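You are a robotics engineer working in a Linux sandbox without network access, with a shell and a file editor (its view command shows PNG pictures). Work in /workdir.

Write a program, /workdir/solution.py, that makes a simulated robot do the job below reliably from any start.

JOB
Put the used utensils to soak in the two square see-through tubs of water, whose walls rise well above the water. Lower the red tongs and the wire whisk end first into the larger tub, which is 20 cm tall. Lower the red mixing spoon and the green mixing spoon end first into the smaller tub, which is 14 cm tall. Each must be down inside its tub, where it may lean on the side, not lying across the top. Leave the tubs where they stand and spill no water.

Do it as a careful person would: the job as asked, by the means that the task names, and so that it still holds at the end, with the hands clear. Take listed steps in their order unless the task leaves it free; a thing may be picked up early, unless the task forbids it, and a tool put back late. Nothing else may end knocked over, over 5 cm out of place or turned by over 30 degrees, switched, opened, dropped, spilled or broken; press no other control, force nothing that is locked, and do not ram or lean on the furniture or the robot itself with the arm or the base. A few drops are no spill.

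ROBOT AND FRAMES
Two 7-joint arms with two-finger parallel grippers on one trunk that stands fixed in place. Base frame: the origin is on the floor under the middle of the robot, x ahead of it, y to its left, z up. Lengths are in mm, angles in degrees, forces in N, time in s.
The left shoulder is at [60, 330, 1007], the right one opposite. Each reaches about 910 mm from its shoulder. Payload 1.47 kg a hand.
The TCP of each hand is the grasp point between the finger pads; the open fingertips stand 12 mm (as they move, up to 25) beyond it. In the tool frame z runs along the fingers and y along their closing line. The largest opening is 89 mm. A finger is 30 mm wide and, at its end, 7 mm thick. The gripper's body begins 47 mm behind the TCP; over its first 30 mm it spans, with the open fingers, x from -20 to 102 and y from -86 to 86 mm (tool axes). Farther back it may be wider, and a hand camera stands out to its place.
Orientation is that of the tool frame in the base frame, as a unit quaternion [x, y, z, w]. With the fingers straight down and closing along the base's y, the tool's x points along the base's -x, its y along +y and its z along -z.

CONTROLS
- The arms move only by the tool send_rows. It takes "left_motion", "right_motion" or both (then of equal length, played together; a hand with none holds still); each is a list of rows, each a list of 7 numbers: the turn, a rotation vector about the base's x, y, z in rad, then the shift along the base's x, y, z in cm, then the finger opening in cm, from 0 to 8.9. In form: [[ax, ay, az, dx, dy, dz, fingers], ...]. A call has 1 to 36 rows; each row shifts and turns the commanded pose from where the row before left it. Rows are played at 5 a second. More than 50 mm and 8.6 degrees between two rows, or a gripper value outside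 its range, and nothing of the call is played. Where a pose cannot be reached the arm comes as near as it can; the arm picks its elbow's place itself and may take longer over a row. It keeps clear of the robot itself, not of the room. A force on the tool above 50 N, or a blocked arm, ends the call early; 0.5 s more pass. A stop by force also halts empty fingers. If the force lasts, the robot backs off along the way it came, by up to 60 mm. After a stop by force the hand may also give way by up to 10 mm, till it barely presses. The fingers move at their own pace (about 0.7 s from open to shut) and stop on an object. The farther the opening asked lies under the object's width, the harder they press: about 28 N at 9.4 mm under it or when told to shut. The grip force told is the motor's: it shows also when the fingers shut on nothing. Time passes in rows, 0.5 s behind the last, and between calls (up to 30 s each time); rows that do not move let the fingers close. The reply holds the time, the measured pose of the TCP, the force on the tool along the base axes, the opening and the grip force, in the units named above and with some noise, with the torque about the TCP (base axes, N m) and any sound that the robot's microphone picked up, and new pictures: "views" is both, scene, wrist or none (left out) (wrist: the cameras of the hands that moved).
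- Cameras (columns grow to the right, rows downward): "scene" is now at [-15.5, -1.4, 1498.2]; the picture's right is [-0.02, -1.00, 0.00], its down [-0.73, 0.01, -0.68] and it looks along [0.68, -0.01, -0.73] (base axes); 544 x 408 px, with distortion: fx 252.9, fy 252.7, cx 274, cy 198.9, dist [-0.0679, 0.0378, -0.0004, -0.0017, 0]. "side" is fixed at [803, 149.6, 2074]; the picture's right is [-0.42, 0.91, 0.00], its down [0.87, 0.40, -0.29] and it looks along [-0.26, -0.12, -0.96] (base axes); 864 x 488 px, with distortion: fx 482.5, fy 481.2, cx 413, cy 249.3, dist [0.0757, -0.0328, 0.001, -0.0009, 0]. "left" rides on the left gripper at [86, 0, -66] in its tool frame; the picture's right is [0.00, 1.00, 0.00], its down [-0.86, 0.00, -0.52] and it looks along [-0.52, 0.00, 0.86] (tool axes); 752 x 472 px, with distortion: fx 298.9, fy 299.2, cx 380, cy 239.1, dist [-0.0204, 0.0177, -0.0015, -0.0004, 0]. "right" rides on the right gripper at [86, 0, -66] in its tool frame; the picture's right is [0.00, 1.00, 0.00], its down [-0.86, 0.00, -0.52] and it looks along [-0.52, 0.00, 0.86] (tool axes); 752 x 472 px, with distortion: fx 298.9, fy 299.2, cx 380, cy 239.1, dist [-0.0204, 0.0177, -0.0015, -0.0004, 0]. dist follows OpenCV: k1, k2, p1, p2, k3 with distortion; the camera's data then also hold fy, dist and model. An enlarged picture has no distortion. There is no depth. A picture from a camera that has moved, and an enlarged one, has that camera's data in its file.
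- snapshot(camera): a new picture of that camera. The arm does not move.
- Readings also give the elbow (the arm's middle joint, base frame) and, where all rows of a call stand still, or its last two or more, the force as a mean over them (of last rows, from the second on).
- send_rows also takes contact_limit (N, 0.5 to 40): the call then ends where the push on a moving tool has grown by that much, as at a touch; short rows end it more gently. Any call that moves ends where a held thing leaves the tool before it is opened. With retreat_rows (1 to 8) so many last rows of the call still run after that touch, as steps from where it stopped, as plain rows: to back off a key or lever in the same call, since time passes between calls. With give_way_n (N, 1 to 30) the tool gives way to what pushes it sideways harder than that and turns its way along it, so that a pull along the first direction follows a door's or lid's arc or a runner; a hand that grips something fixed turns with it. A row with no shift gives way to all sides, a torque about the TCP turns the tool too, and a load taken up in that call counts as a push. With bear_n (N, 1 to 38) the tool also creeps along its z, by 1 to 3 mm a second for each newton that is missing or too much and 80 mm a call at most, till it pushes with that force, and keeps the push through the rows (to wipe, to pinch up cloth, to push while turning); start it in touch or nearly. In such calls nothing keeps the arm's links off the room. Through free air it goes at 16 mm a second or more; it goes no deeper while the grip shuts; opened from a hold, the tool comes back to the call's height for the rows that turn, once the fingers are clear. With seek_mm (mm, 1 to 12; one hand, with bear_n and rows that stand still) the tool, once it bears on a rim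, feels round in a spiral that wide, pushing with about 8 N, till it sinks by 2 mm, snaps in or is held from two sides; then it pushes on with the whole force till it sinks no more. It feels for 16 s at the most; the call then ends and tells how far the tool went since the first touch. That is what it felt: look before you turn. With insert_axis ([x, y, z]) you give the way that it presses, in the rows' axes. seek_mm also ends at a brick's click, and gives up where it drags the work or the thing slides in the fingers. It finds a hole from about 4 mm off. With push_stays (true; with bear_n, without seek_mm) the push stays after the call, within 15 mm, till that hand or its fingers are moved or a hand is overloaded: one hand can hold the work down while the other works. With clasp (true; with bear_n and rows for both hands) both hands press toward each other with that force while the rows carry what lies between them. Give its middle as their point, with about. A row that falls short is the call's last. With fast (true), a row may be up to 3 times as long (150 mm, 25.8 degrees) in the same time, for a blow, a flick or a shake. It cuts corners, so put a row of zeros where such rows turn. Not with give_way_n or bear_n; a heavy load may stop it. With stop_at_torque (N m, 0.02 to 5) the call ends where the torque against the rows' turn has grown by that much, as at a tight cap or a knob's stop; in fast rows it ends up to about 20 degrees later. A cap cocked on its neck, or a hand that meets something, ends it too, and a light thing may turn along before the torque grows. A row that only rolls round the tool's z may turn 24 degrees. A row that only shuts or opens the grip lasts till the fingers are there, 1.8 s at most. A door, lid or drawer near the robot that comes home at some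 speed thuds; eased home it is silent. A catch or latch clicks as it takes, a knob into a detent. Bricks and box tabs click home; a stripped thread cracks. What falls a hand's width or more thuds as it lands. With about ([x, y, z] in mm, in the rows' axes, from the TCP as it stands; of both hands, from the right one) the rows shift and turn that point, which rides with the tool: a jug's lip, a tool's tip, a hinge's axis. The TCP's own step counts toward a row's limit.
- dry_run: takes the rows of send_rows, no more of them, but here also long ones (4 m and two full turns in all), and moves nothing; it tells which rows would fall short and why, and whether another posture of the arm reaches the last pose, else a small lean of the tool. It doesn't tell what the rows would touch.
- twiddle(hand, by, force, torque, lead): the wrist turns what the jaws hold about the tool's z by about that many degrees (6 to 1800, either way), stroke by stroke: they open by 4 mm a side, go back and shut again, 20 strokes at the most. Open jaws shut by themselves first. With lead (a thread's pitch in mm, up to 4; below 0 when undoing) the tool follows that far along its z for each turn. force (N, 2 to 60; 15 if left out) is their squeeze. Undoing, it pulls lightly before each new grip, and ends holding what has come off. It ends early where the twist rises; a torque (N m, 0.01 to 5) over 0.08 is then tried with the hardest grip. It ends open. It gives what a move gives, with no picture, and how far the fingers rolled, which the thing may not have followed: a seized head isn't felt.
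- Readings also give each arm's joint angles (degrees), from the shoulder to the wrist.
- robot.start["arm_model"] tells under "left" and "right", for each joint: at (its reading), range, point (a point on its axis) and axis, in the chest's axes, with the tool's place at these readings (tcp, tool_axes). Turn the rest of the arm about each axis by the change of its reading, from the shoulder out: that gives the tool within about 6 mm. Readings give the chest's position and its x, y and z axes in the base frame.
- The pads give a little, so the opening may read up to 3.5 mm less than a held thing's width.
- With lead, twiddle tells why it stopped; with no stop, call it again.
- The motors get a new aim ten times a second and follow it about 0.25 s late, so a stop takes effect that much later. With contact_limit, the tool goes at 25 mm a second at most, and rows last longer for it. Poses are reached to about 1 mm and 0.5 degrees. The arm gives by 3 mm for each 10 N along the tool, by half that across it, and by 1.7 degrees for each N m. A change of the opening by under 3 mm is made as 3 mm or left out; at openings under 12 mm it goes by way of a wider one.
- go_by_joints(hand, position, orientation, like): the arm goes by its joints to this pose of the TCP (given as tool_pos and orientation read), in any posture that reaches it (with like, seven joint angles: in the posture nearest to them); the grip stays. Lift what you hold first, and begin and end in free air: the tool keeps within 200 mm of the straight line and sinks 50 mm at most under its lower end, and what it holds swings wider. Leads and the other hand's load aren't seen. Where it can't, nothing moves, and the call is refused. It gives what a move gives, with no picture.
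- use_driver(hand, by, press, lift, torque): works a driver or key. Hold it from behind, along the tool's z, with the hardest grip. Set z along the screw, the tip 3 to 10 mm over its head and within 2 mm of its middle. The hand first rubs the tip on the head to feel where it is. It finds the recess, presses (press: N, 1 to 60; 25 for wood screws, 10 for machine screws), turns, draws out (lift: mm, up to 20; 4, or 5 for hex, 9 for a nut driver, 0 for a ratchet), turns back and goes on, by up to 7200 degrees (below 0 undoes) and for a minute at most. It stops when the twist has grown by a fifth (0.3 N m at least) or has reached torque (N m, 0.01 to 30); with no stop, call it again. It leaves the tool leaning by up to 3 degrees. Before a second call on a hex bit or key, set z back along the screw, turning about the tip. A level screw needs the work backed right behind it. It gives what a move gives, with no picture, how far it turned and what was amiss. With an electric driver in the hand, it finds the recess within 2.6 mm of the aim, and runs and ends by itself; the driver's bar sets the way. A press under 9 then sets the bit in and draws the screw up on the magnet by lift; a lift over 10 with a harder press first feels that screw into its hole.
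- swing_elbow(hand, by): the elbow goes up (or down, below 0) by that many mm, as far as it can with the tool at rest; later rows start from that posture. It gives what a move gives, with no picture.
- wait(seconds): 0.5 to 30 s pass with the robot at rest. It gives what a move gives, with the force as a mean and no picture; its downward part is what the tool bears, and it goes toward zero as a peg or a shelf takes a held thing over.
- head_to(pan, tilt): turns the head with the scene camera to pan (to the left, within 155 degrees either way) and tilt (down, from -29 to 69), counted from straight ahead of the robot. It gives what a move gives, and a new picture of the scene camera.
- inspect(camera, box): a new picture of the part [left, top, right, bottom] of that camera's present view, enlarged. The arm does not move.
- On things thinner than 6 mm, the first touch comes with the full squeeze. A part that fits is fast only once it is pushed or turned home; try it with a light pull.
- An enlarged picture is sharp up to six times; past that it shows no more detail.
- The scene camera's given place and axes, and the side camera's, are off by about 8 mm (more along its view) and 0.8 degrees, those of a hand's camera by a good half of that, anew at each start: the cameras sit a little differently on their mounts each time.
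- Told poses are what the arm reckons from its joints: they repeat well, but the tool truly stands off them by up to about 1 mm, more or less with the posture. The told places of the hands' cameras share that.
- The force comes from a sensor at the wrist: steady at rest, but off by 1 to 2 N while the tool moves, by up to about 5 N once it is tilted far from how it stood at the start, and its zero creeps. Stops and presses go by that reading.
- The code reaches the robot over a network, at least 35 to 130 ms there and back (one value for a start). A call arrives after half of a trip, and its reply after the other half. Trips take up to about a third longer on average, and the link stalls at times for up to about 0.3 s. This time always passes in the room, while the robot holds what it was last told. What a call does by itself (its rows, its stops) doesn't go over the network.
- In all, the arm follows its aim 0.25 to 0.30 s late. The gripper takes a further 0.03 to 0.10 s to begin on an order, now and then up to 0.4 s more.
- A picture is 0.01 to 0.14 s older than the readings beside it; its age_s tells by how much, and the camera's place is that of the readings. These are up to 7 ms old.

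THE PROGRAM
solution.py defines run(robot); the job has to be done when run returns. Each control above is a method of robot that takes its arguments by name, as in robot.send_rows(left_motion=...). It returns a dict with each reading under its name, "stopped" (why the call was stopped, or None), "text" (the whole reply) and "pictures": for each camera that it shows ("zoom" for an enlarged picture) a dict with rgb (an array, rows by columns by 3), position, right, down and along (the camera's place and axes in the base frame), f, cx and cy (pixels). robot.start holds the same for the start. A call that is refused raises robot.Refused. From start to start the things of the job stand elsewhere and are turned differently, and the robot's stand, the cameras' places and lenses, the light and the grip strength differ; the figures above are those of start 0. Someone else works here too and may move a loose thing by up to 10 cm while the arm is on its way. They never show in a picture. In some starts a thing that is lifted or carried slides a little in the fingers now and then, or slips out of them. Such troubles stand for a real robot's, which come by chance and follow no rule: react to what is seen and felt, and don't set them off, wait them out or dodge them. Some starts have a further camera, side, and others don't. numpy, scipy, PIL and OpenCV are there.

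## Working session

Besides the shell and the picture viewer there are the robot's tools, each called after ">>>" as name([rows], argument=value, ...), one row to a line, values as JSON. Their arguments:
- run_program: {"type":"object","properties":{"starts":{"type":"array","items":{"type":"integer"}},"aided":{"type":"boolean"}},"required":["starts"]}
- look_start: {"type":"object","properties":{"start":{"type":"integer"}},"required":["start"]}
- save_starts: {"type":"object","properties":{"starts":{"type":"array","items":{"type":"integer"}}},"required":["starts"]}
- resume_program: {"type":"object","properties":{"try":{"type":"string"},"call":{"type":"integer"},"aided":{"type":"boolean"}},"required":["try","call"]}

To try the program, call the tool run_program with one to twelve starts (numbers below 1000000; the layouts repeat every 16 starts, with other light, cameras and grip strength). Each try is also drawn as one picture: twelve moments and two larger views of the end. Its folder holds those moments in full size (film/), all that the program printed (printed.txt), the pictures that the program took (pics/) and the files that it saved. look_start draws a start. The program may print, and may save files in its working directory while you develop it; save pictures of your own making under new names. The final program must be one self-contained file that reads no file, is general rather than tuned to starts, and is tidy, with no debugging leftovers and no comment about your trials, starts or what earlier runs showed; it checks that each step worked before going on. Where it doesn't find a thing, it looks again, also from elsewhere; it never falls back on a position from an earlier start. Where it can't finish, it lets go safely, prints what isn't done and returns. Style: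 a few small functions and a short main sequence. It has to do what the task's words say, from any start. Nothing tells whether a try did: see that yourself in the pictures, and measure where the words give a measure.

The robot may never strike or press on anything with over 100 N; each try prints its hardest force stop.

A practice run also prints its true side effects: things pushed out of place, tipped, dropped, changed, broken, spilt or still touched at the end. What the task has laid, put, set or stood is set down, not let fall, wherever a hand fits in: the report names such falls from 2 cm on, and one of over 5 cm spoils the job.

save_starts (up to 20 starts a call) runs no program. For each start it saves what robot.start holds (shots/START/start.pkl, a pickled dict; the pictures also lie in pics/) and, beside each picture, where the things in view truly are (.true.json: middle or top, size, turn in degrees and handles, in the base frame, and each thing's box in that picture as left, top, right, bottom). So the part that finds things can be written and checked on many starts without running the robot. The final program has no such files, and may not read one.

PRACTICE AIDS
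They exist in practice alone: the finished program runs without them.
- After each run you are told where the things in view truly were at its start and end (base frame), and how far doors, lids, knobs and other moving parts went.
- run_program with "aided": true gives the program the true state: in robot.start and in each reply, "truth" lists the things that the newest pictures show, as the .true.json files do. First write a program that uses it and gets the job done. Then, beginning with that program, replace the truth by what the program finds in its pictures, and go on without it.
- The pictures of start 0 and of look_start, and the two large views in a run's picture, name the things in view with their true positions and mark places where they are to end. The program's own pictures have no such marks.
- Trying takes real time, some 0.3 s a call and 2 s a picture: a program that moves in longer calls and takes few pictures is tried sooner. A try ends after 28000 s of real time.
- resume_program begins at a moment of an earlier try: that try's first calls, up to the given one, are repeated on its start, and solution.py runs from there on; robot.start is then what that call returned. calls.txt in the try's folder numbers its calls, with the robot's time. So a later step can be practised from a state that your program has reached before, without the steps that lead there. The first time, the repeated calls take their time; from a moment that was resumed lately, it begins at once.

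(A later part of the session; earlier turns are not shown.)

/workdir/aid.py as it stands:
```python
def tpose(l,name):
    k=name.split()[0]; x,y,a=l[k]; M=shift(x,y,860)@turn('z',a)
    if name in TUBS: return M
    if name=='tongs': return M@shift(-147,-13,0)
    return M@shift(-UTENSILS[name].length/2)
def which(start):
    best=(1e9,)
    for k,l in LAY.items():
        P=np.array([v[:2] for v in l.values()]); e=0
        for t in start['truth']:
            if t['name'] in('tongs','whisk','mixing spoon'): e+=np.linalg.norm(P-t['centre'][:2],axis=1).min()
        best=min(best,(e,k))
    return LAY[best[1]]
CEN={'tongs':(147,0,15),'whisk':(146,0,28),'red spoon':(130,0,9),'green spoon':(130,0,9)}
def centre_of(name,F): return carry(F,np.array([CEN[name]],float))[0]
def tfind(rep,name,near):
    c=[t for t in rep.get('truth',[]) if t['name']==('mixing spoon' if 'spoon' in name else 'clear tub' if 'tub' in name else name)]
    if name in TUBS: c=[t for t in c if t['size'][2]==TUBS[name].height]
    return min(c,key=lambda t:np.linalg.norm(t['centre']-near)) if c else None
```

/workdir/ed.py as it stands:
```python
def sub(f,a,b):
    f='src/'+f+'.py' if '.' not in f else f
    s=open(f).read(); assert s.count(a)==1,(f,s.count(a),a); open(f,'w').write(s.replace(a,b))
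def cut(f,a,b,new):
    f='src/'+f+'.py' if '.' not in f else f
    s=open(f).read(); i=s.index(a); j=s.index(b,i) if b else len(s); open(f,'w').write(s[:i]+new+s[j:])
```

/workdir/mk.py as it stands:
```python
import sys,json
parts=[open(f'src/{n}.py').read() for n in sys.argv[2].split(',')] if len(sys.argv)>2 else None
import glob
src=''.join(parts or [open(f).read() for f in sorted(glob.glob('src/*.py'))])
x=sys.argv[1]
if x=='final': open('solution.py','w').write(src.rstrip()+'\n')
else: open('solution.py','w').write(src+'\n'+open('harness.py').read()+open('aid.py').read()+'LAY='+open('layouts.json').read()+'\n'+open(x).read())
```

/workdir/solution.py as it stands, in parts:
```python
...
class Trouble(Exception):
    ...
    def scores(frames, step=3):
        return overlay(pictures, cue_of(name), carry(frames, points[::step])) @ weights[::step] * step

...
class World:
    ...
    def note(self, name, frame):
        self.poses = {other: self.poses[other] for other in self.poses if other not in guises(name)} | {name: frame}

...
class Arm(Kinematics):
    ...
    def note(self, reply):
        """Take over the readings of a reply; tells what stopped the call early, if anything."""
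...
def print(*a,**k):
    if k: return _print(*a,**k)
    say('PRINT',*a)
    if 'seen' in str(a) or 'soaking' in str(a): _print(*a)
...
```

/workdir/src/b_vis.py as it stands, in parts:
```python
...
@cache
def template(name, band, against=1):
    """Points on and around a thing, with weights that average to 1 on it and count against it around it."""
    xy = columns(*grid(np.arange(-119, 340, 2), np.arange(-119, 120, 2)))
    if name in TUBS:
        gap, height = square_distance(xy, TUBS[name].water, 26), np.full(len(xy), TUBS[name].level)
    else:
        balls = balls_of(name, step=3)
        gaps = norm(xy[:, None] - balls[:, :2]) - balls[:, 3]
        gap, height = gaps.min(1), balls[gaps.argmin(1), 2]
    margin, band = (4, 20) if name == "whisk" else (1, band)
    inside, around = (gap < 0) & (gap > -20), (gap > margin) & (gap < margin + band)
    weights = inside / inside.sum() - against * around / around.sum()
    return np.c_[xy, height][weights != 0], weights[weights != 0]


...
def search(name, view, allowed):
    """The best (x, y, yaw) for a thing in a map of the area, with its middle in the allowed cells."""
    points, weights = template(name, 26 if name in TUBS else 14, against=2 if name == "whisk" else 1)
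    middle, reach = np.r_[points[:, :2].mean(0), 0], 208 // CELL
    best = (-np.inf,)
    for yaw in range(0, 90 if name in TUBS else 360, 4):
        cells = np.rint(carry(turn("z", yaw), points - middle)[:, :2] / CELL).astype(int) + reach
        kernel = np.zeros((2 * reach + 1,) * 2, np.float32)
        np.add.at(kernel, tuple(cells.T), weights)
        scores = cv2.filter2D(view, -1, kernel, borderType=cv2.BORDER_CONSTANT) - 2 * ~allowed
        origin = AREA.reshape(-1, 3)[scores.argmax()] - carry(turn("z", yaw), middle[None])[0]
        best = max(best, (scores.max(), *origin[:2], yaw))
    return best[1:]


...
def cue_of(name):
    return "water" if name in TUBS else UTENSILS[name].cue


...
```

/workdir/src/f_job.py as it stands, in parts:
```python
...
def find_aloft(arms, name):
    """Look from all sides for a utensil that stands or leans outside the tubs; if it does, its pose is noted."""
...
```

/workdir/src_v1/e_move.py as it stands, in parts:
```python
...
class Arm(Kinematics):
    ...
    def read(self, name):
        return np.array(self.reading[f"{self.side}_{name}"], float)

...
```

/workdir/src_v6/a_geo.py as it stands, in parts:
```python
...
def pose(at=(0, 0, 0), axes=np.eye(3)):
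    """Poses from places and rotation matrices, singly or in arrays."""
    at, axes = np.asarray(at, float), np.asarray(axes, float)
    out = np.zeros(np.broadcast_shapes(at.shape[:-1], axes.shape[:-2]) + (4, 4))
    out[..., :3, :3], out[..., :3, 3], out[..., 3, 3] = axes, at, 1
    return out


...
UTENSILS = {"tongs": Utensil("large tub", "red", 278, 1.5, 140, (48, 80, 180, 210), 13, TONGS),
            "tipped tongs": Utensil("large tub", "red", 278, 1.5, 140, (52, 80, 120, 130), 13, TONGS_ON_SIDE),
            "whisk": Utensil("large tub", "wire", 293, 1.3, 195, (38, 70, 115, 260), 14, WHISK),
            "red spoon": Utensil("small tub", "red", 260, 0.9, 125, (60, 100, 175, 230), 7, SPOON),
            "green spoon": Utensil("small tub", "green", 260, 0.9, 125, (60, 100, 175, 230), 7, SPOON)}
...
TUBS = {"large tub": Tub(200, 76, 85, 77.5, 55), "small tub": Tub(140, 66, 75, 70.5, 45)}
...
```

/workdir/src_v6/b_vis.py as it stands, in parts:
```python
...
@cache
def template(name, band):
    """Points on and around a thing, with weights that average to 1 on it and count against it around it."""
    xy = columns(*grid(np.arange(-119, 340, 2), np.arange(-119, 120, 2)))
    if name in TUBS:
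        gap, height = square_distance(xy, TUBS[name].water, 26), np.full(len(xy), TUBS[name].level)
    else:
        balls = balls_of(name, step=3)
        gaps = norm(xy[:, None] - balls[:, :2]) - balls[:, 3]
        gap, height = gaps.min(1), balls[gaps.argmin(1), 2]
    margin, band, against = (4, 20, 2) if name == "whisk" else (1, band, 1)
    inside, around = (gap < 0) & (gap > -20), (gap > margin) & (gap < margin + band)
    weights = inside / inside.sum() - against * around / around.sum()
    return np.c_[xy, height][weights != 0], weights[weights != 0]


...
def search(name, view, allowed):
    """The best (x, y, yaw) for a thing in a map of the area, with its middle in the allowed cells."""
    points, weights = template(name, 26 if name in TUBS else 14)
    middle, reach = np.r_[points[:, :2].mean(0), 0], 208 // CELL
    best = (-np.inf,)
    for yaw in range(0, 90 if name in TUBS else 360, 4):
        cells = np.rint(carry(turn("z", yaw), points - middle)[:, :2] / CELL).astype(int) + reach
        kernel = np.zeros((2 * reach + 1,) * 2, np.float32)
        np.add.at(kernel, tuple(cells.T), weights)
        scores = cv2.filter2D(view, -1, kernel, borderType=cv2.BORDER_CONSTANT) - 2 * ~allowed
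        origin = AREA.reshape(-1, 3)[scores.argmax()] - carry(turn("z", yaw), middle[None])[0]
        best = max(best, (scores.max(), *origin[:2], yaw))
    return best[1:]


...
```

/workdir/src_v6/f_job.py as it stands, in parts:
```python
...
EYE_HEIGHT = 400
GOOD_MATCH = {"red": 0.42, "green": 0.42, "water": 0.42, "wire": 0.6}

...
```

```bash
cd /workdir && cat src/e_move.py src/f_job.py
```

```text
# ---------------------------------------------------------------- moving

OUT_OF_REACH = "out of reach"


def call(robot, control, **arguments):
    try:
        return getattr(robot, control)(**arguments)
    except robot.Refused as refusal:
        raise Trouble(f"{control} was refused: {refusal}") from refusal


class Arm(Kinematics):
    """One arm with its hand: its readings and its moves."""

    def __init__(self, robot, side, world):
        super().__init__(robot.start, side)
        self.robot, self.side, self.world = robot, side, world
        self.opening, self.camera_error = OPEN, np.eye(4)
        self.note(robot.start)

    def note(self, reply):
        """Take over the readings of a reply; tells what stopped the call early, if anything."""
        axes = Rotation.from_quat(reply[f"{self.side}_orientation"]).as_matrix()
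        self.at = pose(reply[f"{self.side}_tool_pos"], axes)
        self.joints = np.radians(reply[f"{self.side}_joint angles"])
        self.width = reply[f"{self.side}_gripper_width"]
        self.hand = placed(self.at, hand_balls(self.width))
        self.world.solids[self.side] = np.vstack([self.links(self.joints[None])[1][0], self.hand])
        return reply.get("stopped") or (OUT_OF_REACH if OUT_OF_REACH in reply.get("text", "") else None)

    def rooms(self, joints, opening, name=None):
        """The least free room around the arm and the hand in each posture, one utensil left out."""
        tool, links = self.links(joints)
        but = [name, self.side]
        hand = placed(tool, hand_balls(opening))[:, ::2, None]
        own = norm(hand[..., :3] - links[:, None, :5, :3]) - hand[..., 3] - links[:, None, :5, 3]
        return np.min([self.world.hand_room(tool, opening, but), self.world.room(links, but).min(1),
                       bottom(links[:, 1:]) - self.world.table, own.min((1, 2)) + 20], 0)

    def send(self, steps, **options):
        """Play steps (turn in rad, shift in mm); tells what stopped them early, if anything."""
        rows = [[*step[:3], *step[3:] / 10, self.opening / 10] for step in np.array(steps, float)]
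        for first in range(0, len(rows), 36):
            motion = {f"{self.side}_motion": np.array(rows[first:first + 36]).tolist()}
            if stopped := self.note(call(self.robot, "send_rows", **motion, **options)):
                return stopped
        return None

    def follow(self, path, step=20, **options):
        """Move the tool through poses in even rows; tells what stopped it early, if anything."""
        starts = np.array([self.at, *path[:-1]])
        legs = np.c_[twist(starts, np.array(path)), (path - starts)[:, :3, 3]]
        counts = np.rint(np.maximum(norm(legs[:, :3]) * 280, norm(legs[:, 3:])) / step).astype(int).clip(1)
        return self.send(np.repeat(legs / counts[:, None], counts, 0), **options)

    def move(self, path, step=20):
        """Move the tool through poses, and make sure that it got to the last."""
        stopped = self.follow(path, step)
        if stopped or norm((self.at - path[-1])[:3, 3]) > 8 or norm(twist(self.at, path[-1])) > 0.06:
            raise Trouble(f"the {self.side} hand did not get there: {stopped or OUT_OF_REACH}")

    def nearest(self, path):
        """The index of the pose in a path that the tool is nearest to."""
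        return (norm((path - self.at)[:, :3, 3]) + 200 * norm(twist(self.at, path))).argmin()

    def touch(self, poses, force):
        """Go to a first pose, and slowly on to a second, until the tool meets this force; tells whether it did."""
        stopped = self.follow(poses[:1], 5, contact_limit=force + 0.5) or self.follow(poses[1:], 2, contact_limit=force)
        return stopped not in (None, OUT_OF_REACH)

    def fingers(self, opening):
        self.opening = opening
        self.send(np.zeros((3, 6)))

    def holds(self):
        return self.opening == 0 and self.width > 6

    def route(self, goal):
        """Postures that lead the empty hand to the goal posture through free air."""
        ends = np.array([self.joints, goal])
        least = min(20, self.rooms(ends, self.opening).min() - 4)
        floor = self.forward(ends)[0][:, 2, 3].min() - 100
        for count, spread in ((1, 0), (80, 0.3), (250, 0.6)):
            vias = ends[0] + [[0.3], [0.7]] * (goal - ends[0]) + RANDOM.normal(0, spread, (count, 1, 7))
            vias = (vias + RANDOM.normal(0, spread / 2, vias.shape)).clip(JOINT_LOW, JOINT_HIGH)
            nodes = np.concatenate([np.tile(ends[0], (count, 1, 1)), vias, np.tile(goal, (count, 1, 1))], 1)
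            legs = np.diff(nodes, axis=1)
            steps = (nodes[:, :3, None] + columns(np.linspace(0.05, 0.95, 10)) * legs[:, :, None]).reshape(-1, 7)
            room = np.minimum(self.rooms(steps, self.opening), self.forward(steps)[0][:, 2, 3] - floor)
            tight = cramped(room, 70, least).reshape(count, -1).mean(1)
            best = (6 * tight + norm(legs).sum(1) / 3).argmin()
            if tight[best] < (0.15 if spread < 0.5 else np.inf):
                return nodes[best, 1:] if spread else ends[1:]
        raise Trouble(f"there is no free way for the {self.side} arm")

    def travel(self, goal):
        """Go to a posture by the joints, in pieces short enough to keep to the route."""
        for node in self.route(goal):
            for joints in np.linspace(self.joints, node, int(np.abs(node - self.joints).max() / 1.2) + 2)[1:]:
                tool = self.forward(joints[None])[0][0]
                reply = call(self.robot, "go_by_joints", hand=self.side, position=tool[:3, 3].tolist(),
                             orientation=Rotation.from_matrix(tool[:3, :3]).as_quat().tolist(),
                             like=np.degrees(joints).tolist())
                if stopped := self.note(reply):
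                    raise Trouble(f"the {self.side} arm was stopped: {stopped}")

    def park(self):
        """Go aside, out of the other arm's way, with the camera toward the middle of the table."""
        if np.abs(self.joints - PARKED).max() > 0.15:
            self.travel(PARKED)

    def snapshot(self):
        picture = call(self.robot, "snapshot", camera=self.side)["pictures"][self.side]
        known = {"side": self.side, "fingers": self.hand[:FINGER_BALLS], "scenery": self.world.scenery()}
        return remounted(picture, self.camera_error) | known


# ---------------------------------------------------------------- finding things

VIEWPOINTS = [(480, 700), (660, 600), (700, 330), (520, 130), (720, -80), (680, -400), (480, -330)]
EYE_HEIGHT = 400
SLANTS = shift(z=110) @ spin(np.array([(0.65, -0.3, 0), (0, -0.75, 0), (-0.65, -0.3, 0), (0, 0, 0)]))
GOOD_MATCH = {"red": 0.42, "green": 0.42, "water": 0.42, "wire": 0.62}


def look_down(arms, place, slant=np.eye(4)):
    """A picture from a hand's camera that looks down, straight or at a slant, from as near over a place as it gets."""
    arm, idle = sorted(arms, key=lambda arm: norm(place[:2] - arm.points[0, :2]))
    idle.park()
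    offsets = (RANDOM.normal(0, 1, (600, 3)) * RANDOM.uniform(0.3, 2, (600, 1))).clip((-5, -5, -1))
    eyes = shift(*place[:2], arm.world.table) @ slant @ pose(50 * offsets + (0, 0, EYE_HEIGHT))
    cameras = eyes @ turn("z", RANDOM.uniform(0, 360, len(eyes))) @ turn("x", 180) @ shift(y=50)
    joints, reached = arm.inverse(cameras @ np.linalg.inv(CAMERA))
    costs = norm(offsets) ** 2 + (off_middle(joints) ** 12).sum(1) + norm(joints - arm.joints) / 3
    costs += cramped(arm.rooms(joints, OPEN), 80, 40)
    arm.travel(joints[draw(np.where(reached, 10 * costs, np.inf), 1)[0]])
    return arm.snapshot()


def survey(arms):
    return [look_down(arms, np.array(place)) for place in VIEWPOINTS]


def likely_places(arms, name):
    """Where to look for a thing: where it was last, then where new surveys of the table suggest."""
    world = arms[0].world
    yield from [middle_of(guise, world.poses[guise]) for guise in guises(name) if guise in world.poses]
    for _ in range(2):
        pictures = survey(arms)
        allowed = well_seen(pictures, world)
        for _ in range(3):
            place = middle_of(*recognise(name, pictures, world, allowed)[:2])
            allowed &= ~near(place, 130)
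            yield place


def in_a_tub(world, name, frame):
    balls = placed(frame, balls_of(name))
    return any((norm(balls[balls[:, 2] < world.table + tub.height - 40, :2] - world.poses[key][:2, 3])
                < tub.foot - 5).any() for key, tub in TUBS.items())


def is_there(name, picture, world, frame, score):
    """Whether a match is good, is no better as another thing, and, for a utensil, lies outside the tubs."""
    if score < GOOD_MATCH[cue_of(name)]:
        return False
    covered = footprint(name, frame)
    for rival in UTENSILS | TUBS:
        if rival not in guises(name) and cue_of(rival) == cue_of(name):
            other, other_score, _ = locate(rival, [picture], world, near(middle_of(name, frame), 110))
            if other_score > score + 0.04 and (cKDTree(footprint(rival, other)).query(covered)[0] < 10).mean() > 0.4:
                return False
    return name in TUBS or not in_a_tub(world, name, frame)


def find_aloft(arms, name):
    """Look from all sides for a utensil that stands or leans outside the tubs; if it does, its pose is noted."""
    world, upright = arms[0].world, guises(name)[0]
    ends = world.poses.keys() & {*guises(name), UTENSILS[name].tub}
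    place = np.mean([middle_of(end, world.poses[end]) for end in ends], 0)
    for _ in range(3):
        frame, score = locate_aloft(upright, [look_down(arms, place, slant) for slant in SLANTS], world)
        if score < GOOD_MATCH[cue_of(name)] / 2 or in_a_tub(world, upright, frame):
            return False
        place, last = middle_of(upright, frame), place
        if score > GOOD_MATCH[cue_of(name)] and norm(place[:2] - last[:2]) < 80:
            world.note(upright, frame)
            return True
    return False


def find(arms, name):
    """Look for a thing on the table and note its pose; returns the name for the way it lies, if it was found."""
    world = arms[0].world
    for place in likely_places(arms, name):
        for _ in range(3):
            picture = look_down(arms, place)
            guise, frame, score, shown = recognise(name, [picture], world, near(place, 130))
            if not is_there(guise, picture, world, frame, score):
                break
            place, last = middle_of(guise, frame), place
            if shown > 0.85 and norm(place[:2] - last[:2]) < 80:
                world.found(guise, frame)
                return guise
    if name in UTENSILS and find_aloft(arms, name):
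        return guises(name)[0]
    print(f"no {name} to be seen on the table")
    return None


def still_there(arms, tub):
    """Whether a tub is seen where it stood, be it half hidden by a utensil in it."""
    stood = arms[0].world.poses[tub]
    frame, score, _ = refine(tub, [look_down(arms, stood[:3, 3])], stood)
    return score > 0.3 and norm((frame - stood)[:3, 3]) < 10


def get_bearings(arms):
    """Find the table, the errors of the hands' cameras, the things of the job and what else stands there."""
    world, pictures = arms[0].world, survey(arms)
    world.set_table(table_height(pictures))
    for name in ("green spoon", "red spoon", "tongs"):
        world.poses[name] = locate(name, pictures, world, well_seen(pictures, world))[0]
    errors, height = calibrate(pictures, world)
    world.set_table(height)
    for arm in arms:
        arm.camera_error = errors[arm.side]
    pictures = [remounted(picture, errors[picture["side"]]) for picture in pictures]
    allowed = well_seen(pictures, world)
    for name in sorted(TUBS, key=lambda name: -locate(name, pictures, world, allowed)[1]):
        world.poses[name] = locate(name, pictures, world, allowed)[0]
        allowed &= ~near(world.poses[name][:3, 3], 100)
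    if not all(find(arms, name) for name in TUBS):
        raise Trouble("it is not safe to work without knowing where both tubs stand")
    world.poses["whisk"] = locate("whisk", pictures, world, allowed)[0]
    for name in sum(JOB.values(), ()):
        find(arms, name)
    world.clutter = clutter(pictures, world)


class Watch:
    """Close views of a tub and the air over it, from the head and from the hand that is idle."""

    def __init__(self, idle, name, head_view):
        self.robot, self.world, self.name, self.tub = idle.robot, idle.world, name, UTENSILS[name].tub
        middle, self.boxes = self.world.poses[self.tub][:3, 3] + (0, 0, TUBS[self.tub].height + 30), {}
        hand_view = taken_from(self.robot.start["pictures"][idle.side], idle.at @ CAMERA)
        for camera, view in (("scene", head_view), (idle.side, hand_view)):
            size = np.array(view["rgb"].shape[1::-1])
            half = (250 * pixels_per_mm(view, middle) * size / size[1]).clip(20, size / 2)
            centre = np.clip(project(view, middle), half, size - half)
            self.boxes[camera] = np.r_[centre - half, centre + half].astype(int).tolist()
        self.before = self.pictures()

    def pictures(self):
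        return [call(self.robot, "inspect", camera=camera, box=box)["pictures"]["zoom"]
                for camera, box in self.boxes.items()]

    def changes(self):
        """Views of what is new, after making sure that the tub still stands where it stood."""
        pairs = list(zip(self.pictures(), self.before))
        water = carry(self.world.poses[self.tub], template(self.tub, 8)[0])
        if max(likeness(*pair, water) for pair in pairs) < 0.25:
            raise Trouble(f"the {self.tub} is not seen where it stood")
        return [change(*pair) for pair in pairs]

    def hold(self, plan):
        """The hold after any swing or slide in the fingers; slides within the cameras' errors don't count."""
        swing, slide = grid(np.arange(-100, 101, 2), np.arange(-80, 51, 5))
        holds = shift(-slide) @ plan.hold @ shift(z=18) @ turn("y", swing) @ shift(z=-18)
        balls = held_shape(self.name)
        strings = placed(plan.arm.at @ np.linalg.inv(holds), balls)
        beyond_fingers = ramp(balls[:, 0] + slide[:, None] - plan.hold[0, 3], 20, 40)
        scores = np.array([matches(self.name, view, strings, beyond_fingers) for view in self.changes()])
        best = (scores.mean(0) - (swing / 400) ** 2 - (slide / 250) ** 2).argmax()
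        if scores[:, best].max() < 0.2:
            raise Trouble(f"the {self.name} is not seen in the hand")
        return shift(slide[best].clip(-15, 15)) @ holds[best]

    def sees_it_soaking(self):
        """Whether the utensil stands in the tub; if so, its pose is noted."""
        name = guises(self.name)[0]
        frames = self.world.poses[self.tub] @ leanings(name, 10, np.arange(0, 180, 20))
        strings = placed(frames, balls_of(name))
        scores = np.array([matches(name, change(*pair), strings) for pair in zip(self.pictures(), self.before)])
        best = scores.sum(0).argmax()
        if scores[:, best].mean() < 0.1:
            return False
        self.world.note(name, frames[best])
        return True


# ---------------------------------------------------------------- handling a utensil

def sees_handle(arm, name):
    """Whether the end of a utensil's handle lies where it should, as far as the hand's camera can tell."""
    _, height, radius = section(name, 10)
    end = carry(arm.world.poses[name], columns(np.c_[4:26:2], np.r_[-12:13:2], height + radius / 2))
    picture = halved(arm.snapshot())
    seen, cue = (layers([picture], cue, end).max(-1).mean() for cue in ("seen", cue_of(name)))
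    return seen < 0.9 or cue > 0.2


def come_down(plan, depth):
    """Bring the fingers down beside a utensil, at most so far past their aim; tells whether they touched."""
    arm, tool = plan.arm, plan.arm.world.poses[plan.name] @ plan.hold
    arm.world.tried.append(tool[:3, 3])
    arm.fingers(plan.opening)
    arm.travel(plan.joints)
    arm.move(rises(tool, [70]))
    return arm.touch(rises(tool, (arm.world.table_doubt + 5, -depth)), 3)


def nudge(plan):
    """Push a utensil aside with the shut fingers."""
    arm = plan.arm
    come_down(plan, 0)
    rise = (arm.at - arm.world.poses[plan.name] @ plan.hold)[2, 3]
    if rise > arm.world.table_doubt:
        raise Trouble(f"the fingers did not come down beside the {plan.name}")
    arm.follow(shift(z=rise) @ plan.path @ plan.hold, 5, contact_limit=8)


def pinch(plan):
    """Feel for the table beside a utensil and shut the fingers on it; returns the plan for the height felt.

    There is no table beside a handle that is aloft or juts over the edge, where that of the whisk droops.
    """
    arm, name, world = plan.arm, plan.name, plan.arm.world
    aim, rise = world.poses[name] @ plan.hold, 0
    if come_down(plan, world.table_doubt + 5 + carry(plan.hold, fingertips(plan.opening))[:, 2].min()):
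        rise = carry(arm.at, fingertips(arm.width))[:, 2].min() - world.table
        if rise > world.table_doubt:
            raise Trouble(f"the fingers did not come down on the table beside the {name}")
        arm.move([shift(z=rise) @ aim])
    else:
        arm.follow([shift(z=-32 if name == "whisk" else -6) @ aim], 2, contact_limit=3)
    if name not in world.doubted and not sees_handle(arm, name):
        world.doubted.add(name)
        raise Trouble(f"the handle of the {name} is not where it was")
    arm.fingers(0)
    if not arm.holds():
        raise Trouble(f"the fingers missed the {name}")
    if rise:
        world.set_table(world.table + rise)
        world.table_doubt = 7
    return plan._replace(path=shift(z=rise) @ plan.path)


def lay_down(plan, path):
    """Take a held utensil along a path that ends on the table, and leave it there."""
    arm, heads = plan.arm, path @ head_of(plan.name)
    lifts = 12 - 30 * path[:, 2, 0] - (heads - heads[-1])[:, 2, 3]
    tools = shift(z=lifts.clip(0)) @ path @ plan.hold
    while len(tools) and arm.follow(tools) == OUT_OF_REACH:
        tools = tools[arm.nearest(tools) + 2:]
    if arm.holds():
        arm.follow([shift(z=-10) @ path[-1] @ plan.hold], 2, contact_limit=4)
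        arm.world.poses[plan.name] = path[-1]


def lower(plan, watch):
    """Lower a held utensil into its tub until it stands on the floor, and let it go."""
    arm, name, head = plan.arm, plan.name, head_of(plan.name)
    over, shunned, blocked = plan.path[-1], [], False
    for tries in range(10):
        if not arm.holds():
            raise Trouble(f"the {name} slipped out of the hand")
        hold = watch.hold(plan)
        if blocked or norm(((arm.at @ np.linalg.inv(hold) - over) @ head)[:3, 3]) > min(12 + 5 * tries, 22):
            over, blocked = over_rim(name, plan_lowering(plan, hold, shunned)), False
            arm.move([over @ hold])
            continue
        top, depth = arm.at, TUBS[watch.tub].height + OVER_RIM
        try:
            touched = arm.touch(shift(z=np.array([30, -25]) - depth) @ top, 2)
            blocked = not touched or (top - arm.at)[2, 3] < depth - 14 - 5 * len(shunned)
            if not blocked:
                watch.changes()
                arm.fingers(plan.opening)
                arm.world.poses[name] = shift(z=-depth) @ over
                return arm.move(retreats(arm.at))
            shunned.append(over)
        finally:
            if arm.holds():
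                arm.move([top])
    raise Trouble(f"the {name} did not go down into the {watch.tub}")


def let_go(plan):
    """Open the hand and lift it clear; a utensil that is still held is first laid back where it was."""
    arm = plan.arm
    if arm.holds():
        back = plan.path[arm.nearest(plan.path @ plan.hold)::-1]
        lay_down(plan, np.array([*back, arm.world.poses[plan.name]]))
    arm.fingers(plan.opening)
    arm.follow(rises(arm.at, [np.clip(arm.world.table + 350 - arm.at[2, 3], 0, HOVER)]))


def carry_out(plan, watch):
    """Do as planned with a utensil, and end with the hand empty and clear; tells whether all went well."""
    try:
        if plan.act == "nudge":
            nudge(plan)
        elif plan.act == "slide":
            plan = pinch(plan)
            lay_down(plan, plan.path)
            plan.arm.fingers(plan.opening)
        else:
            plan = pinch(plan)
            plan.arm.move(plan.path @ plan.hold)
            lower(plan, watch)
        return True
    except Trouble as trouble:
        print(trouble)
        return False
    finally:
        let_go(plan)


# ---------------------------------------------------------------- the job

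def soak(arms, tub, head_view):
    """Put a tub's utensils into it one by one; returns those that were then seen in it."""
    names, soaking, slides = JOB[tub], {}, 0
    for _ in range(20):
        try:
            names = [guise for name in names if (guise := find(arms, name))]
            if not names or not (still_there(arms, tub) or find(arms, tub)):
                break
            for arm in arms:
                arm.park()
            plan = choose_plan(arms, names, easy=3 + slides / 2)
            slides = 0 if plan.act == "soak" else slides + 1
            watch = Watch(next(arm for arm in arms if arm is not plan.arm), plan.name, head_view)
            went_well = carry_out(plan, watch)
            plan.arm.park()
            soaking[plan.name] = plan.act == "soak" and watch.sees_it_soaking()
            if went_well and soaking[plan.name]:
                names.remove(plan.name)
        except Trouble as trouble:
            print(trouble)
    return [guises(name)[0] for name in soaking if soaking[name] and name not in names]


def run(robot):
    world, done = World(), []
    arms = [Arm(robot, side, world) for side in ("left", "right")]
    try:
        head_view = call(robot, "head_to", pan=0, tilt=40)["pictures"]["scene"]
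        get_bearings(arms)
        for tub in TUBS:
            done += soak(arms, tub, head_view)
    except Trouble as trouble:
        print(trouble)
    undone = [name for name in sum(JOB.values(), ()) if name not in done]
    print("Not seen in their tubs: " + ", ".join(undone) if undone else "All four utensils are soaking.")
```

```bash
cd /workdir && cp -r src src_v7pre && python3 - <<'E'
from ed import *
sub('b_vis','def template(name, band, against=1):','def template(name, band):')
sub('b_vis','    margin, band = (4, 20) if name == "whisk" else (1, band)\n','    margin, band, against = (4, 20, 2) if name == "whisk" else (1, band, 1)\n')
sub('b_vis','template(name, 26 if name in TUBS else 14, against=2 if name == "whisk" else 1)','template(name, 26 if name in TUBS else 14)')
sub('f_job','"wire": 0.62}','"wire": 0.6}')
sub('f_job','    if name in UTENSILS and find_aloft(arms, name):','    if cue_of(name) in ("red", "green") and find_aloft(arms, name):')
sub('f_job','"""Look from all sides for a utensil that stands or leans outside the tubs; if it does, its pose is noted."""','"""Look from all sides for a coloured utensil that stands or leans outside the tubs, and note its pose."""')
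E
grep -n "sees_it\|soaking" x5.py | head; cat x5.py | head -80; cat s.sh; cat s2.sh; ls runs | tail -20
```

```text
57:_ws=Watch.sees_it_soaking
58:def _soaking(s):
61:Watch.sees_it_soaking=_soaking
70:    if 'seen' in str(a) or 'soaking' in str(a): _print(*a)
import time as _t, traceback as _tb
RESUMED={}
KEEP=[]; LY=None; LAST={}
def _err(name,F):
    if LY is None or 'tipped' in name: return str(middle_of(name,F)[:2])
    D=np.linalg.inv(tpose(LY,name))@F; a=np.degrees(np.arctan2(D[1,0],D[0,0]))
    if name in TUBS: a=(a+45)%90-45
    return 'err %.0f %.0f %.0f'%(*(middle_of(name,F)-middle_of(name,tpose(LY,name)))[:2],a)
def _wrap(n,after):
    f=globals()[n]
    def g(*a,**k):
        r=f(*a,**k); after(r,*a,**k); return r
    globals()[n]=g
def _slim(p):
    return {k:(cv2.imencode('.jpg',v,[1,95])[1] if k=='rgb' else v) for k,v in p.items() if k not in('cues','scenery')}
def _truth(): return SPY.log[-1][2].get('truth')
def _loc(r,name,P,w,al):
    say('LOCATE',name,len(P),'score %.2f shown %.2f'%r[1:],_err(name,r[0]))
_wrap('locate',_loc)
_wrap('still_there',lambda r,a,t: r or say('LOST',t))
_wrap('survey',lambda P,a: KEEP.append(('survey','',[_slim(p) for p in P])))
_to=Arm.touch
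def _touch(s,P,f):
    r=_to(s,P,f)
    if f==2: say('DOWN %+.0f'%(s.at[2,3]-P[0][2,3]+30),'' if r else 'free')
    return r
Arm.touch=_touch
_wrap('calibrate',lambda r,P,w: say('CALIB',w.table,'%.1f'%r[1]))
def _desc(G):
    z=G[:3,2]; c=G[:3,3]+z*20
    return 's%.0f t%.0f r%.0f %s'%(c[0],np.degrees(np.arcsin(z[0])),np.degrees(np.arctan2(z[1],-z[2])),'back' if G[0,0]<0 else 'front')
_wrap('choose_plan',lambda p,*a,**k: say('PLAN',p.name,p.arm.side,p.act.replace('soak','tub'),'%.1f'%p.cost,_desc(p.hold)))
_wrap('pinch',lambda r,p: say('PICKED',p.name,'w',p.arm.width,'table %.1f'%p.arm.world.table))
_wrap('likeness',lambda r,*a: r<.6 and say('LIKE %.2f'%r))
_wrap('plan_lowering',lambda F,p,h,s: say('LOWERING',p.name,'lean %.0f'%np.degrees(np.arccos(-F[2,0])),'turn %.0f'%np.degrees(norm(twist(p.arm.at,F@h))),'tool',(F@h)[:3,3],len(s)))
_cl=sees_handle
def sees_handle(arm,name):
    sn=arm.snapshot; box=[]
    def snap(): box.append(sn()); return box[0]
    arm.snapshot=snap; r=_cl(arm,name); del arm.snapshot
    KEEP.append(('lying',name,_slim(box[0]),arm.world.poses[name],arm.at,_truth())); return r
_wp=Watch.pictures
def _pictures(s):
    P=_wp(s); LAST['P']=P; return P
Watch.pictures=_pictures
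_m=matches
def matches(*a):
    r=_m(*a); LAST.setdefault('S',[]).append(r); return r
_wh=Watch.hold
def _hold(s,p):
    LAST['S']=[]; h=None
    try:
        h=_wh(s,p); D=np.linalg.inv(p.hold)@h
        say('HOLD',p.name,'swing %.0f slide %.0f'%(np.degrees(np.arctan2(D[0,2],D[2,2])),(p.hold@shift(z=18)-h@shift(z=18))[0,3]),'S',np.max(LAST['S'],1)*100,'w',p.arm.width); return h
    finally: KEEP.append(('hold',p.name,[_slim(x) for x in LAST['P']+s.before],p.arm.at,p.hold,h,s.world.poses[s.tub],_truth()))
Watch.hold=_hold
_ws=Watch.sees_it_soaking
def _soaking(s):
    LAST['S']=[]; r=_ws(s); S=np.array(LAST['S']); say('SOAKING',s.name,r,S[:,S.sum(0).argmax()]*100)
    KEEP.append(('soak',s.name,[_slim(x) for x in LAST['P']+s.before],s.world.poses.get(s.name),s.world.poses[s.tub],r,_truth())); return r
Watch.sees_it_soaking=_soaking
_la=locate_aloft
def locate_aloft(name,P,w):
    t0=_t.process_time(); F,sc=_la(name,P,w); say('ALOFT',name,'%.2f'%sc,middle_of(name,F),'x',F[:3,0]*100,'z',F[:3,2]*100,'%.0fs'%(_t.process_time()-t0))
    KEEP.append(('aloft',name,[_slim(p) for p in P],F,dict(w.poses),w.clutter,_truth())); return F,sc
_print=print
def print(*a,**k):
    if k: return _print(*a,**k)
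    say('PRINT',*a)
    if 'seen' in str(a) or 'soaking' in str(a): _print(*a)
_run=run
def run(robot):
    global LY; t0=_t.time()
    np.set_printoptions(suppress=True,precision=0,linewidth=200); robot=Spy(robot)
    if 'left' not in robot.start.get('pictures',{}):
        robot.start['pictures']={c:robot.snapshot(camera=c)['pictures'][c] for c in ('left','right')}
        JOB.update(RESUMED)
    elif 'truth' in robot.start: LY=which(robot.start)
    try: _run(robot)
    except Exception:
#!/bin/bash
# summary of a run: s.sh 012 [starts]
r=$1; shift; for d in $( [ $# = 0 ] && ls -d runs/${r}_start* || for s in "$@"; do echo runs/${r}_start$s; done ); do echo -n "${d#*start}: "; grep -v '^#' $d/dbg.txt | grep -vE 'LOCATE|PICKED|LIKE|CALIB|All four' | cut -c5-100 | sed -E 's/ spoon//; s/PLAN (..)[a-z]* (.)[a-z]* tub ([0-9.]+).*/| \1\/\2 \3/;  s/PLAN (..)[a-z]* (.)[a-z]* slide ([0-9.]+).*/| \1\/\2 slide \3/; s/PLAN tipped tongs (.)[a-z]* ([a-z]+) ([0-9.]+).*/| TIPPED\/\1 \2 \3/; s/PLAN (..)[a-z]* (.)[a-z]* nudge ([0-9.]+).*/| \1\/\2 NUDGE \3/; s/HOLD [a-z ]+ swing (\S+) slide (\S+).*/H\1,\2/; s/,-?0$//; s/LOWERING.*/L/; s/DOWN /D/; s/SOAKING [a-z]+ (.)[a-z]+ .*/\1/; s/PRINT the .* row ([0-9]+).*held thing.*/SLIP\1/; s/PRINT the handle.*/MOVED/; s/PRINT/!!/; s/CPU.*wall/|/' | tr '\n' ' ' | tr -s ' '; echo; done
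#!/bin/bash
r=$1; shift; for d in $( [ $# = 0 ] && ls -d runs/${r}_start* || for s in "$@"; do echo runs/${r}_start$s; done ); do echo "== ${d#*start}"; grep -v '^#' $d/dbg.txt | grep -vE 'LOCATE|PICKED|LIKE|CALIB|All four|HOLD|LOWERING|testdrop|CPU' | cut -c5-110 | sed -E 's/ spoon//; s/\[ +/[/g; s/\.\]/]/g; s/\. +/ /g; s/PLAN tipped tongs (.)[a-z]* ([a-z]+) ([0-9.]+).*/| TI \2/; s/PLAN (..)[a-z]* (.)[a-z]* ([a-z]+) ([0-9.]+).*/| \1 \3/; s/DOWN /D/; s/SOAKING [a-z ]+ (.)[a-z]+ .*/\1/; s/PRINT the .* row ([0-9]+).*held thing.*/SLIP\1/; s/PRINT the handle.*/MOVED/; s/PRINT the fingers missed.*/MISS/; s/PRINT the fingers did not.*/NOTDOWN/; s/PRINT no .*to be seen.*/NOTSEEN/; s/PRINT/!!/; s/ALOFT [a-z]+ ([0-9.]+) (\[[^]]*\]) x (\[[^]]*\]).*/A\1\2/; s/TESTLEAN [a-z]+ (\[[^]]*\]).*/LEAN\1/; s/TESTDROP [a-z]+ head/DROP/; s/tubdist /d/' | tr '\n' ' ' | tr -s ' '; echo; done
026_start173
026_start174
026_start175
026_start176
027_start165
028_start165
029_start174
030_start174
031_start177
031_start178
031_start179
031_start180
031_start181
031_start182
031_start183
031_start184
031_start185
031_start186
031_start187
031_start188
```

```bash
cd /workdir && grep -h SOAKING runs/02[3-6]_start*/dbg.txt | sed -E 's/.*SOAKING //; s/\[ */[/; s/\. +/ /; s/\.\]//' | awk -F'[' '{split($2,a," "); m=(a[1]<a[2])?a[1]:a[2]; print $1, m, (a[1]+a[2])/2}' | grep True | awk '{print $(NF-1), $0}' | sort -n | head -20; grep -h SOAKING runs/031_start*/dbg.txt | grep whisk
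```

```text
-15 whisk True  -15 11
-15 whisk True  -15 12
-14 whisk True  -14 14.5
-12 whisk True  -12 15.5
-4 tongs True  -4 25.5
0 tongs True  0 16
1 green spoon True  1 18
1 red spoon True  1 29.5
2 green spoon True  2 27
5 tongs True  5 23.5
6 tongs True  6 12
6 tongs True  6 18
7 tongs True  7 16.5
8 green spoon True  8 27
8 green spoon True  8 29.5
8 tongs True  8 24
8 tongs True  8 24
10 tongs True  10 16.5
10 tongs True  10 26.5
11 red spoon True  11 37
    SOAKING whisk True [52.  4.]
    SOAKING whisk True [55. 48.]
    SOAKING whisk False [  4. -11.]
    SOAKING whisk True [73. 72.]
    SOAKING whisk True [-15.  38.]
    SOAKING whisk True [65. 71.]
    SOAKING whisk False [-14.   0.]
    SOAKING whisk True [56. 46.]
    SOAKING whisk True [-6. 71.]
    SOAKING whisk True [66.  2.]
    SOAKING whisk False [-15.  15.]
    SOAKING whisk True [43. 71.]
    SOAKING whisk False [1. 1.]
    SOAKING whisk True [60. 58.]
    SOAKING whisk True [78. -9.]
    SOAKING whisk True [-16.  73.]
    SOAKING whisk False [-15.  25.]
    SOAKING whisk True [60. 70.]
    SOAKING whisk False [-9.  1.]
    SOAKING whisk False [-12.  -8.]
    SOAKING whisk True [58. 63.]
```

```bash
cd /workdir && python3 - <<'E'
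from ed import *
sub('f_job','''        """Whether the utensil stands in the tub; if so, its pose is noted."""''','''        """Whether the utensil stands in the tub; if so, its pose is noted. A view against it counts double."""''')
sub('f_job','''        best = scores.sum(0).argmax()
        if scores[:, best].mean() < 0.1:
            return False
        self.world.note(name, frames[best])
''','''        scores = np.minimum(scores, 2 * scores).mean(0)
        if scores.max() < 0.1:
            return False
        self.world.note(name, frames[scores.argmax()])
''')
E
awk 'length>120{print FILENAME": "FNR}' src/*.py; python3 mk.py final && python3 -c "
import ast,sys
s=open('solution.py').read(); t=ast.parse(s)
import solution
names={n.name for n in ast.walk(t) if isinstance(n,(ast.FunctionDef,ast.ClassDef))}
import re
print([n for n in names if len(re.findall(r'\b'+n+r'\b',s))<2])
print(len(s.splitlines()))
"; cp -r src src_v7; grep -n "truth\|open(\|start[0-9]" solution.py
```

```text
[]
1410
```

>>> run_program(starts=[200,201,202,203,204,205,206,207,208,209,210,211], aided=false)

```text
start 200: the program ran to its end; ended at 582 s after 274 calls; force stops 0; side effects: none; picture: runs/032_start200/film.png
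truly, at the start (base frame, mm): tongs middle [663.0, 343.0, 875.0], turned -6.0 degrees; whisk middle [687.0, 481.0, 888.0], turned -161.0 degrees; mixing spoon middle [668.0, -215.0, 869.0], turned -4.0 degrees; mixing spoon middle [664.0, -320.0, 869.0], turned -163.0 degrees; clear tub middle [636.0, 149.0, 960.0], turned 94.0 degrees
truly, at the end (base frame, mm): tongs middle [587.0, 197.0, 999.0], turned -79.0 degrees; whisk middle [591.0, 148.0, 998.0], turned -6.0 degrees; mixing spoon middle [618.0, -77.0, 954.0], turned 43.0 degrees; mixing spoon middle [596.0, -64.0, 964.0], turned 68.0 degrees
the right hand did not get there: stopped in row 16 (right hand): the held thing left the tool; the commanded pose is now the measured one
All four utensils are soaking.

start 201: the program ran to its end; ended at 424 s after 198 calls; force stops 0; side effects: none; picture: runs/032_start201/film.png
truly, at the start (base frame, mm): tongs middle [595.0, 225.0, 875.0], turned 0.0 degrees; whisk middle [712.0, 333.0, 888.0], turned -10.0 degrees; mixing spoon middle [736.0, -248.0, 869.0], turned 91.0 degrees; mixing spoon middle [592.0, -453.0, 869.0], turned 18.0 degrees; clear tub middle [596.0, 83.0, 960.0], turned 163.0 degrees; clear tub middle [565.0, -156.0, 930.0], turned -98.0 degrees
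truly, at the end (base frame, mm): tongs middle [600.0, 19.0, 1001.0], turned 38.0 degrees; whisk middle [601.0, 122.0, 991.0], turned -69.0 degrees; mixing spoon middle [591.0, -180.0, 955.0], turned 111.0 degrees; mixing spoon middle [542.0, -132.0, 956.0], turned -70.0 degrees
the fingers did not come down on the table beside the whisk
All four utensils are soaking.

start 202: the program ran to its end; ended at 486 s after 228 calls; force stops 0; side effects: none; picture: runs/032_start202/film.png
truly, at the start (base frame, mm): tongs middle [652.0, 233.0, 875.0], turned 3.0 degrees; whisk middle [653.0, 533.0, 888.0], turned 36.0 degrees; mixing spoon middle [512.0, -344.0, 869.0], turned 174.0 degrees; mixing spoon middle [533.0, -474.0, 869.0], turned -3.0 degrees; clear tub middle [478.0, 78.0, 960.0], turned -82.0 degrees; clear tub middle [577.0, -198.0, 930.0], turned 69.0 degrees
truly, at the end (base frame, mm): tongs middle [469.0, 18.0, 1006.0], turned 144.0 degrees; whisk middle [429.0, 95.0, 1005.0], turned -13.0 degrees; mixing spoon middle [588.0, -217.0, 951.0], turned 118.0 degrees; mixing spoon middle [619.0, -183.0, 966.0], turned 169.0 degrees
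the left hand did not get there: stopped in row 9 (left hand): the held thing left the tool; the commanded pose is now the measured one
All four utensils are soaking.

start 203: the program ran to its end; ended at 559 s after 274 calls; force stops 0; side effects: none; picture: runs/032_start203/film.png
truly, at the start (base frame, mm): tongs middle [652.0, 264.0, 875.0], turned 5.0 degrees; whisk middle [592.0, 477.0, 888.0], turned 84.0 degrees; mixing spoon middle [514.0, -221.0, 869.0], turned -3.0 degrees; mixing spoon middle [455.0, -361.0, 869.0], turned 160.0 degrees; clear tub middle [511.0, 106.0, 960.0], turned 14.0 degrees; clear tub middle [580.0, -100.0, 930.0], turned -90.0 degrees
truly, at the end (base frame, mm): tongs middle [566.0, 105.0, 999.0], turned 150.0 degrees; whisk middle [468.0, 55.0, 1010.0], turned 39.0 degrees; mixing spoon middle [555.0, -113.0, 959.0], turned 13.0 degrees; mixing spoon middle [607.0, -74.0, 960.0], turned -174.0 degrees
no tongs to be seen on the table
Not seen in their tubs: tongs

start 204: the program ran to its end; ended at 513 s after 245 calls; force stops 0; side effects: none; picture: runs/032_start204/film.png
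truly, at the start (base frame, mm): tongs middle [645.0, 275.0, 875.0], turned 0.0 degrees; whisk middle [645.0, 400.0, 888.0], turned -156.0 degrees; mixing spoon middle [589.0, -253.0, 869.0], turned -171.0 degrees; mixing spoon middle [690.0, -386.0, 869.0], turned 24.0 degrees
truly, at the end (base frame, mm): tongs middle [815.0, 78.0, 1002.0], turned -156.0 degrees; whisk middle [741.0, 153.0, 1006.0], turned -96.0 degrees; mixing spoon middle [868.0, -101.0, 959.0], turned -156.0 degrees; mixing spoon middle [859.0, -149.0, 958.0], turned 98.0 degrees
the right hand did not get there: stopped in row 4 (right hand): the held thing left the tool; the commanded pose is now the measured one
All four utensils are soaking.

start 205: the program ran to its end; ended at 490 s after 230 calls; force stops 0; side effects: none; picture: runs/032_start205/film.png
truly, at the start (base frame, mm): tongs middle [587.0, 309.0, 875.0], turned -172.0 degrees; whisk middle [550.0, 645.0, 888.0], turned -98.0 degrees; mixing spoon middle [532.0, -80.0, 869.0], turned 85.0 degrees; mixing spoon middle [762.0, -303.0, 869.0], turned 177.0 degrees
truly, at the end (base frame, mm): tongs middle [754.0, 141.0, 995.0], turned -154.0 degrees; whisk middle [716.0, 113.0, 995.0], turned 152.0 degrees; mixing spoon middle [683.0, -53.0, 951.0], turned 141.0 degrees; mixing spoon middle [701.0, -31.0, 963.0], turned 169.0 degrees
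the fingers did not come down on the table beside the whisk
All four utensils are soaking.

start 206: the program ran to its end; ended at 403 s after 208 calls; force stops 0; side effects: none; picture: runs/032_start206/film.png
truly, at the start (base frame, mm): tongs middle [535.0, 355.0, 875.0], turned 5.0 degrees; whisk middle [555.0, 607.0, 888.0], turned -68.0 degrees; mixing spoon middle [560.0, -190.0, 869.0], turned 0.0 degrees; mixing spoon middle [674.0, -262.0, 869.0], turned 177.0 degrees; clear tub middle [601.0, -33.0, 930.0], turned 90.0 degrees
truly, at the end (base frame, mm): tongs middle [661.0, 160.0, 999.0], turned 150.0 degrees; whisk middle [574.0, 214.0, 996.0], turned -89.0 degrees; mixing spoon middle [579.0, -16.0, 955.0], turned -54.0 degrees; mixing spoon middle [622.0, -47.0, 953.0], turned 136.0 degrees
the right hand did not get there: stopped in row 11 (right hand): the held thing left the tool; the commanded pose is now the measured one
All four utensils are soaking.

start 207: the program ran to its end; ended at 511 s after 264 calls; force stops 0; side effects: none; picture: runs/032_start207/film.png
truly, at the start (base frame, mm): tongs middle [624.0, 263.0, 875.0], turned 12.0 degrees; whisk middle [549.0, 592.0, 888.0], turned 150.0 degrees; mixing spoon middle [624.0, -244.0, 869.0], turned 0.0 degrees; mixing spoon middle [639.0, -388.0, 869.0], turned 28.0 degrees
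truly, at the end (base frame, mm): tongs middle [684.0, 63.0, 999.0], turned 177.0 degrees; whisk middle [642.0, 134.0, 989.0], turned -138.0 degrees; mixing spoon middle [791.0, -72.0, 952.0], turned -56.0 degrees; mixing spoon middle [831.0, -106.0, 957.0], turned 123.0 degrees
no red spoon to be seen on the table
Not seen in their tubs: red spoon

start 208: the program ran to its end; ended at 548 s after 263 calls; force stops 0; side effects: none; picture: runs/032_start208/film.png
truly, at the start (base frame, mm): tongs middle [579.0, 345.0, 875.0], turned -99.0 degrees; whisk middle [818.0, 303.0, 888.0], turned -97.0 degrees; mixing spoon middle [614.0, -317.0, 869.0], turned 6.0 degrees; mixing spoon middle [506.0, -435.0, 868.0], turned 12.0 degrees; clear tub middle [516.0, 52.0, 960.0], turned -9.0 degrees
truly, at the end (base frame, mm): tongs middle [475.0, 74.0, 1007.0], turned -79.0 degrees; whisk middle [551.0, 2.0, 1006.0], turned 120.0 degrees; mixing spoon middle [826.0, -172.0, 952.0], turned 63.0 degrees; mixing spoon middle [845.0, -125.0, 954.0], turned -128.0 degrees
the handle of the tongs is not where it was
All four utensils are soaking.

start 209: the program ran to its end; ended at 764 s after 354 calls; force stops 0; side effects: none; picture: runs/032_start209/film.png
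truly, at the start (base frame, mm): tongs middle [581.0, 178.0, 875.0], turned 109.0 degrees; whisk middle [599.0, 552.0, 888.0], turned -120.0 degrees; mixing spoon middle [671.0, -236.0, 869.0], turned -2.0 degrees; mixing spoon middle [599.0, -388.0, 869.0], turned -23.0 degrees; clear tub middle [535.0, -98.0, 930.0], turned -21.0 degrees
truly, at the end (base frame, mm): tongs middle [762.0, 110.0, 1007.0], turned -115.0 degrees; whisk middle [765.0, 53.0, 987.0], turned 22.0 degrees; mixing spoon middle [520.0, -84.0, 954.0], turned -58.0 degrees; mixing spoon middle [530.0, -68.0, 955.0], turned -61.0 degrees
the fingers missed the tongs
there is no way down into the tub
All four utensils are soaking.

start 210: the program ran to its end; ended at 875 s after 383 calls; force stops 0; side effects: none; picture: runs/032_start210/film.png
truly, at the start (base frame, mm): tongs middle [590.0, 319.0, 875.0], turned -174.0 degrees; whisk middle [654.0, 539.0, 888.0], turned -172.0 degrees; mixing spoon middle [564.0, -190.0, 869.0], turned 174.0 degrees; mixing spoon middle [538.0, -318.0, 869.0], turned -12.0 degrees; clear tub middle [429.0, 148.0, 960.0], turned 179.0 degrees
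truly, at the end (base frame, mm): tongs middle [388.0, 95.0, 999.0], turned 81.0 degrees; whisk middle [482.0, 170.0, 1009.0], turned -165.0 degrees; mixing spoon middle [670.0, 48.0, 952.0], turned -158.0 degrees; mixing spoon middle [669.0, 65.0, 957.0], turned -152.0 degrees
the handle of the tongs is not where it was
the left hand did not get there: stopped in row 17 (left hand): the held thing left the tool; the commanded pose is now the measured one
the left hand did not get there: stopped in row 6 (left hand): the held thing left the tool; the commanded pose is now the measured one
the left hand did not get there: stopped in row 21 (left hand): the held thing left the tool; the commanded pose is now the measured one
All four utensils are soaking.

start 211: the program ran to its end; ended at 466 s after 215 calls; force stops 0; side effects: none; picture: runs/032_start211/film.png
truly, at the start (base frame, mm): tongs middle [811.0, 196.0, 875.0], turned 1.0 degrees; whisk middle [666.0, 436.0, 888.0], turned -74.0 degrees; mixing spoon middle [610.0, -290.0, 869.0], turned 0.0 degrees; mixing spoon middle [635.0, -425.0, 869.0], turned -150.0 degrees; clear tub middle [538.0, 62.0, 960.0], turned 79.0 degrees
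truly, at the end (base frame, mm): tongs middle [586.0, 41.0, 999.0], turned 134.0 degrees; whisk middle [500.0, 77.0, 995.0], turned 7.0 degrees; mixing spoon middle [867.0, -220.0, 951.0], turned 103.0 degrees; mixing spoon middle [844.0, -168.0, 956.0], turned -89.0 degrees
All four utensils are soaking.
```

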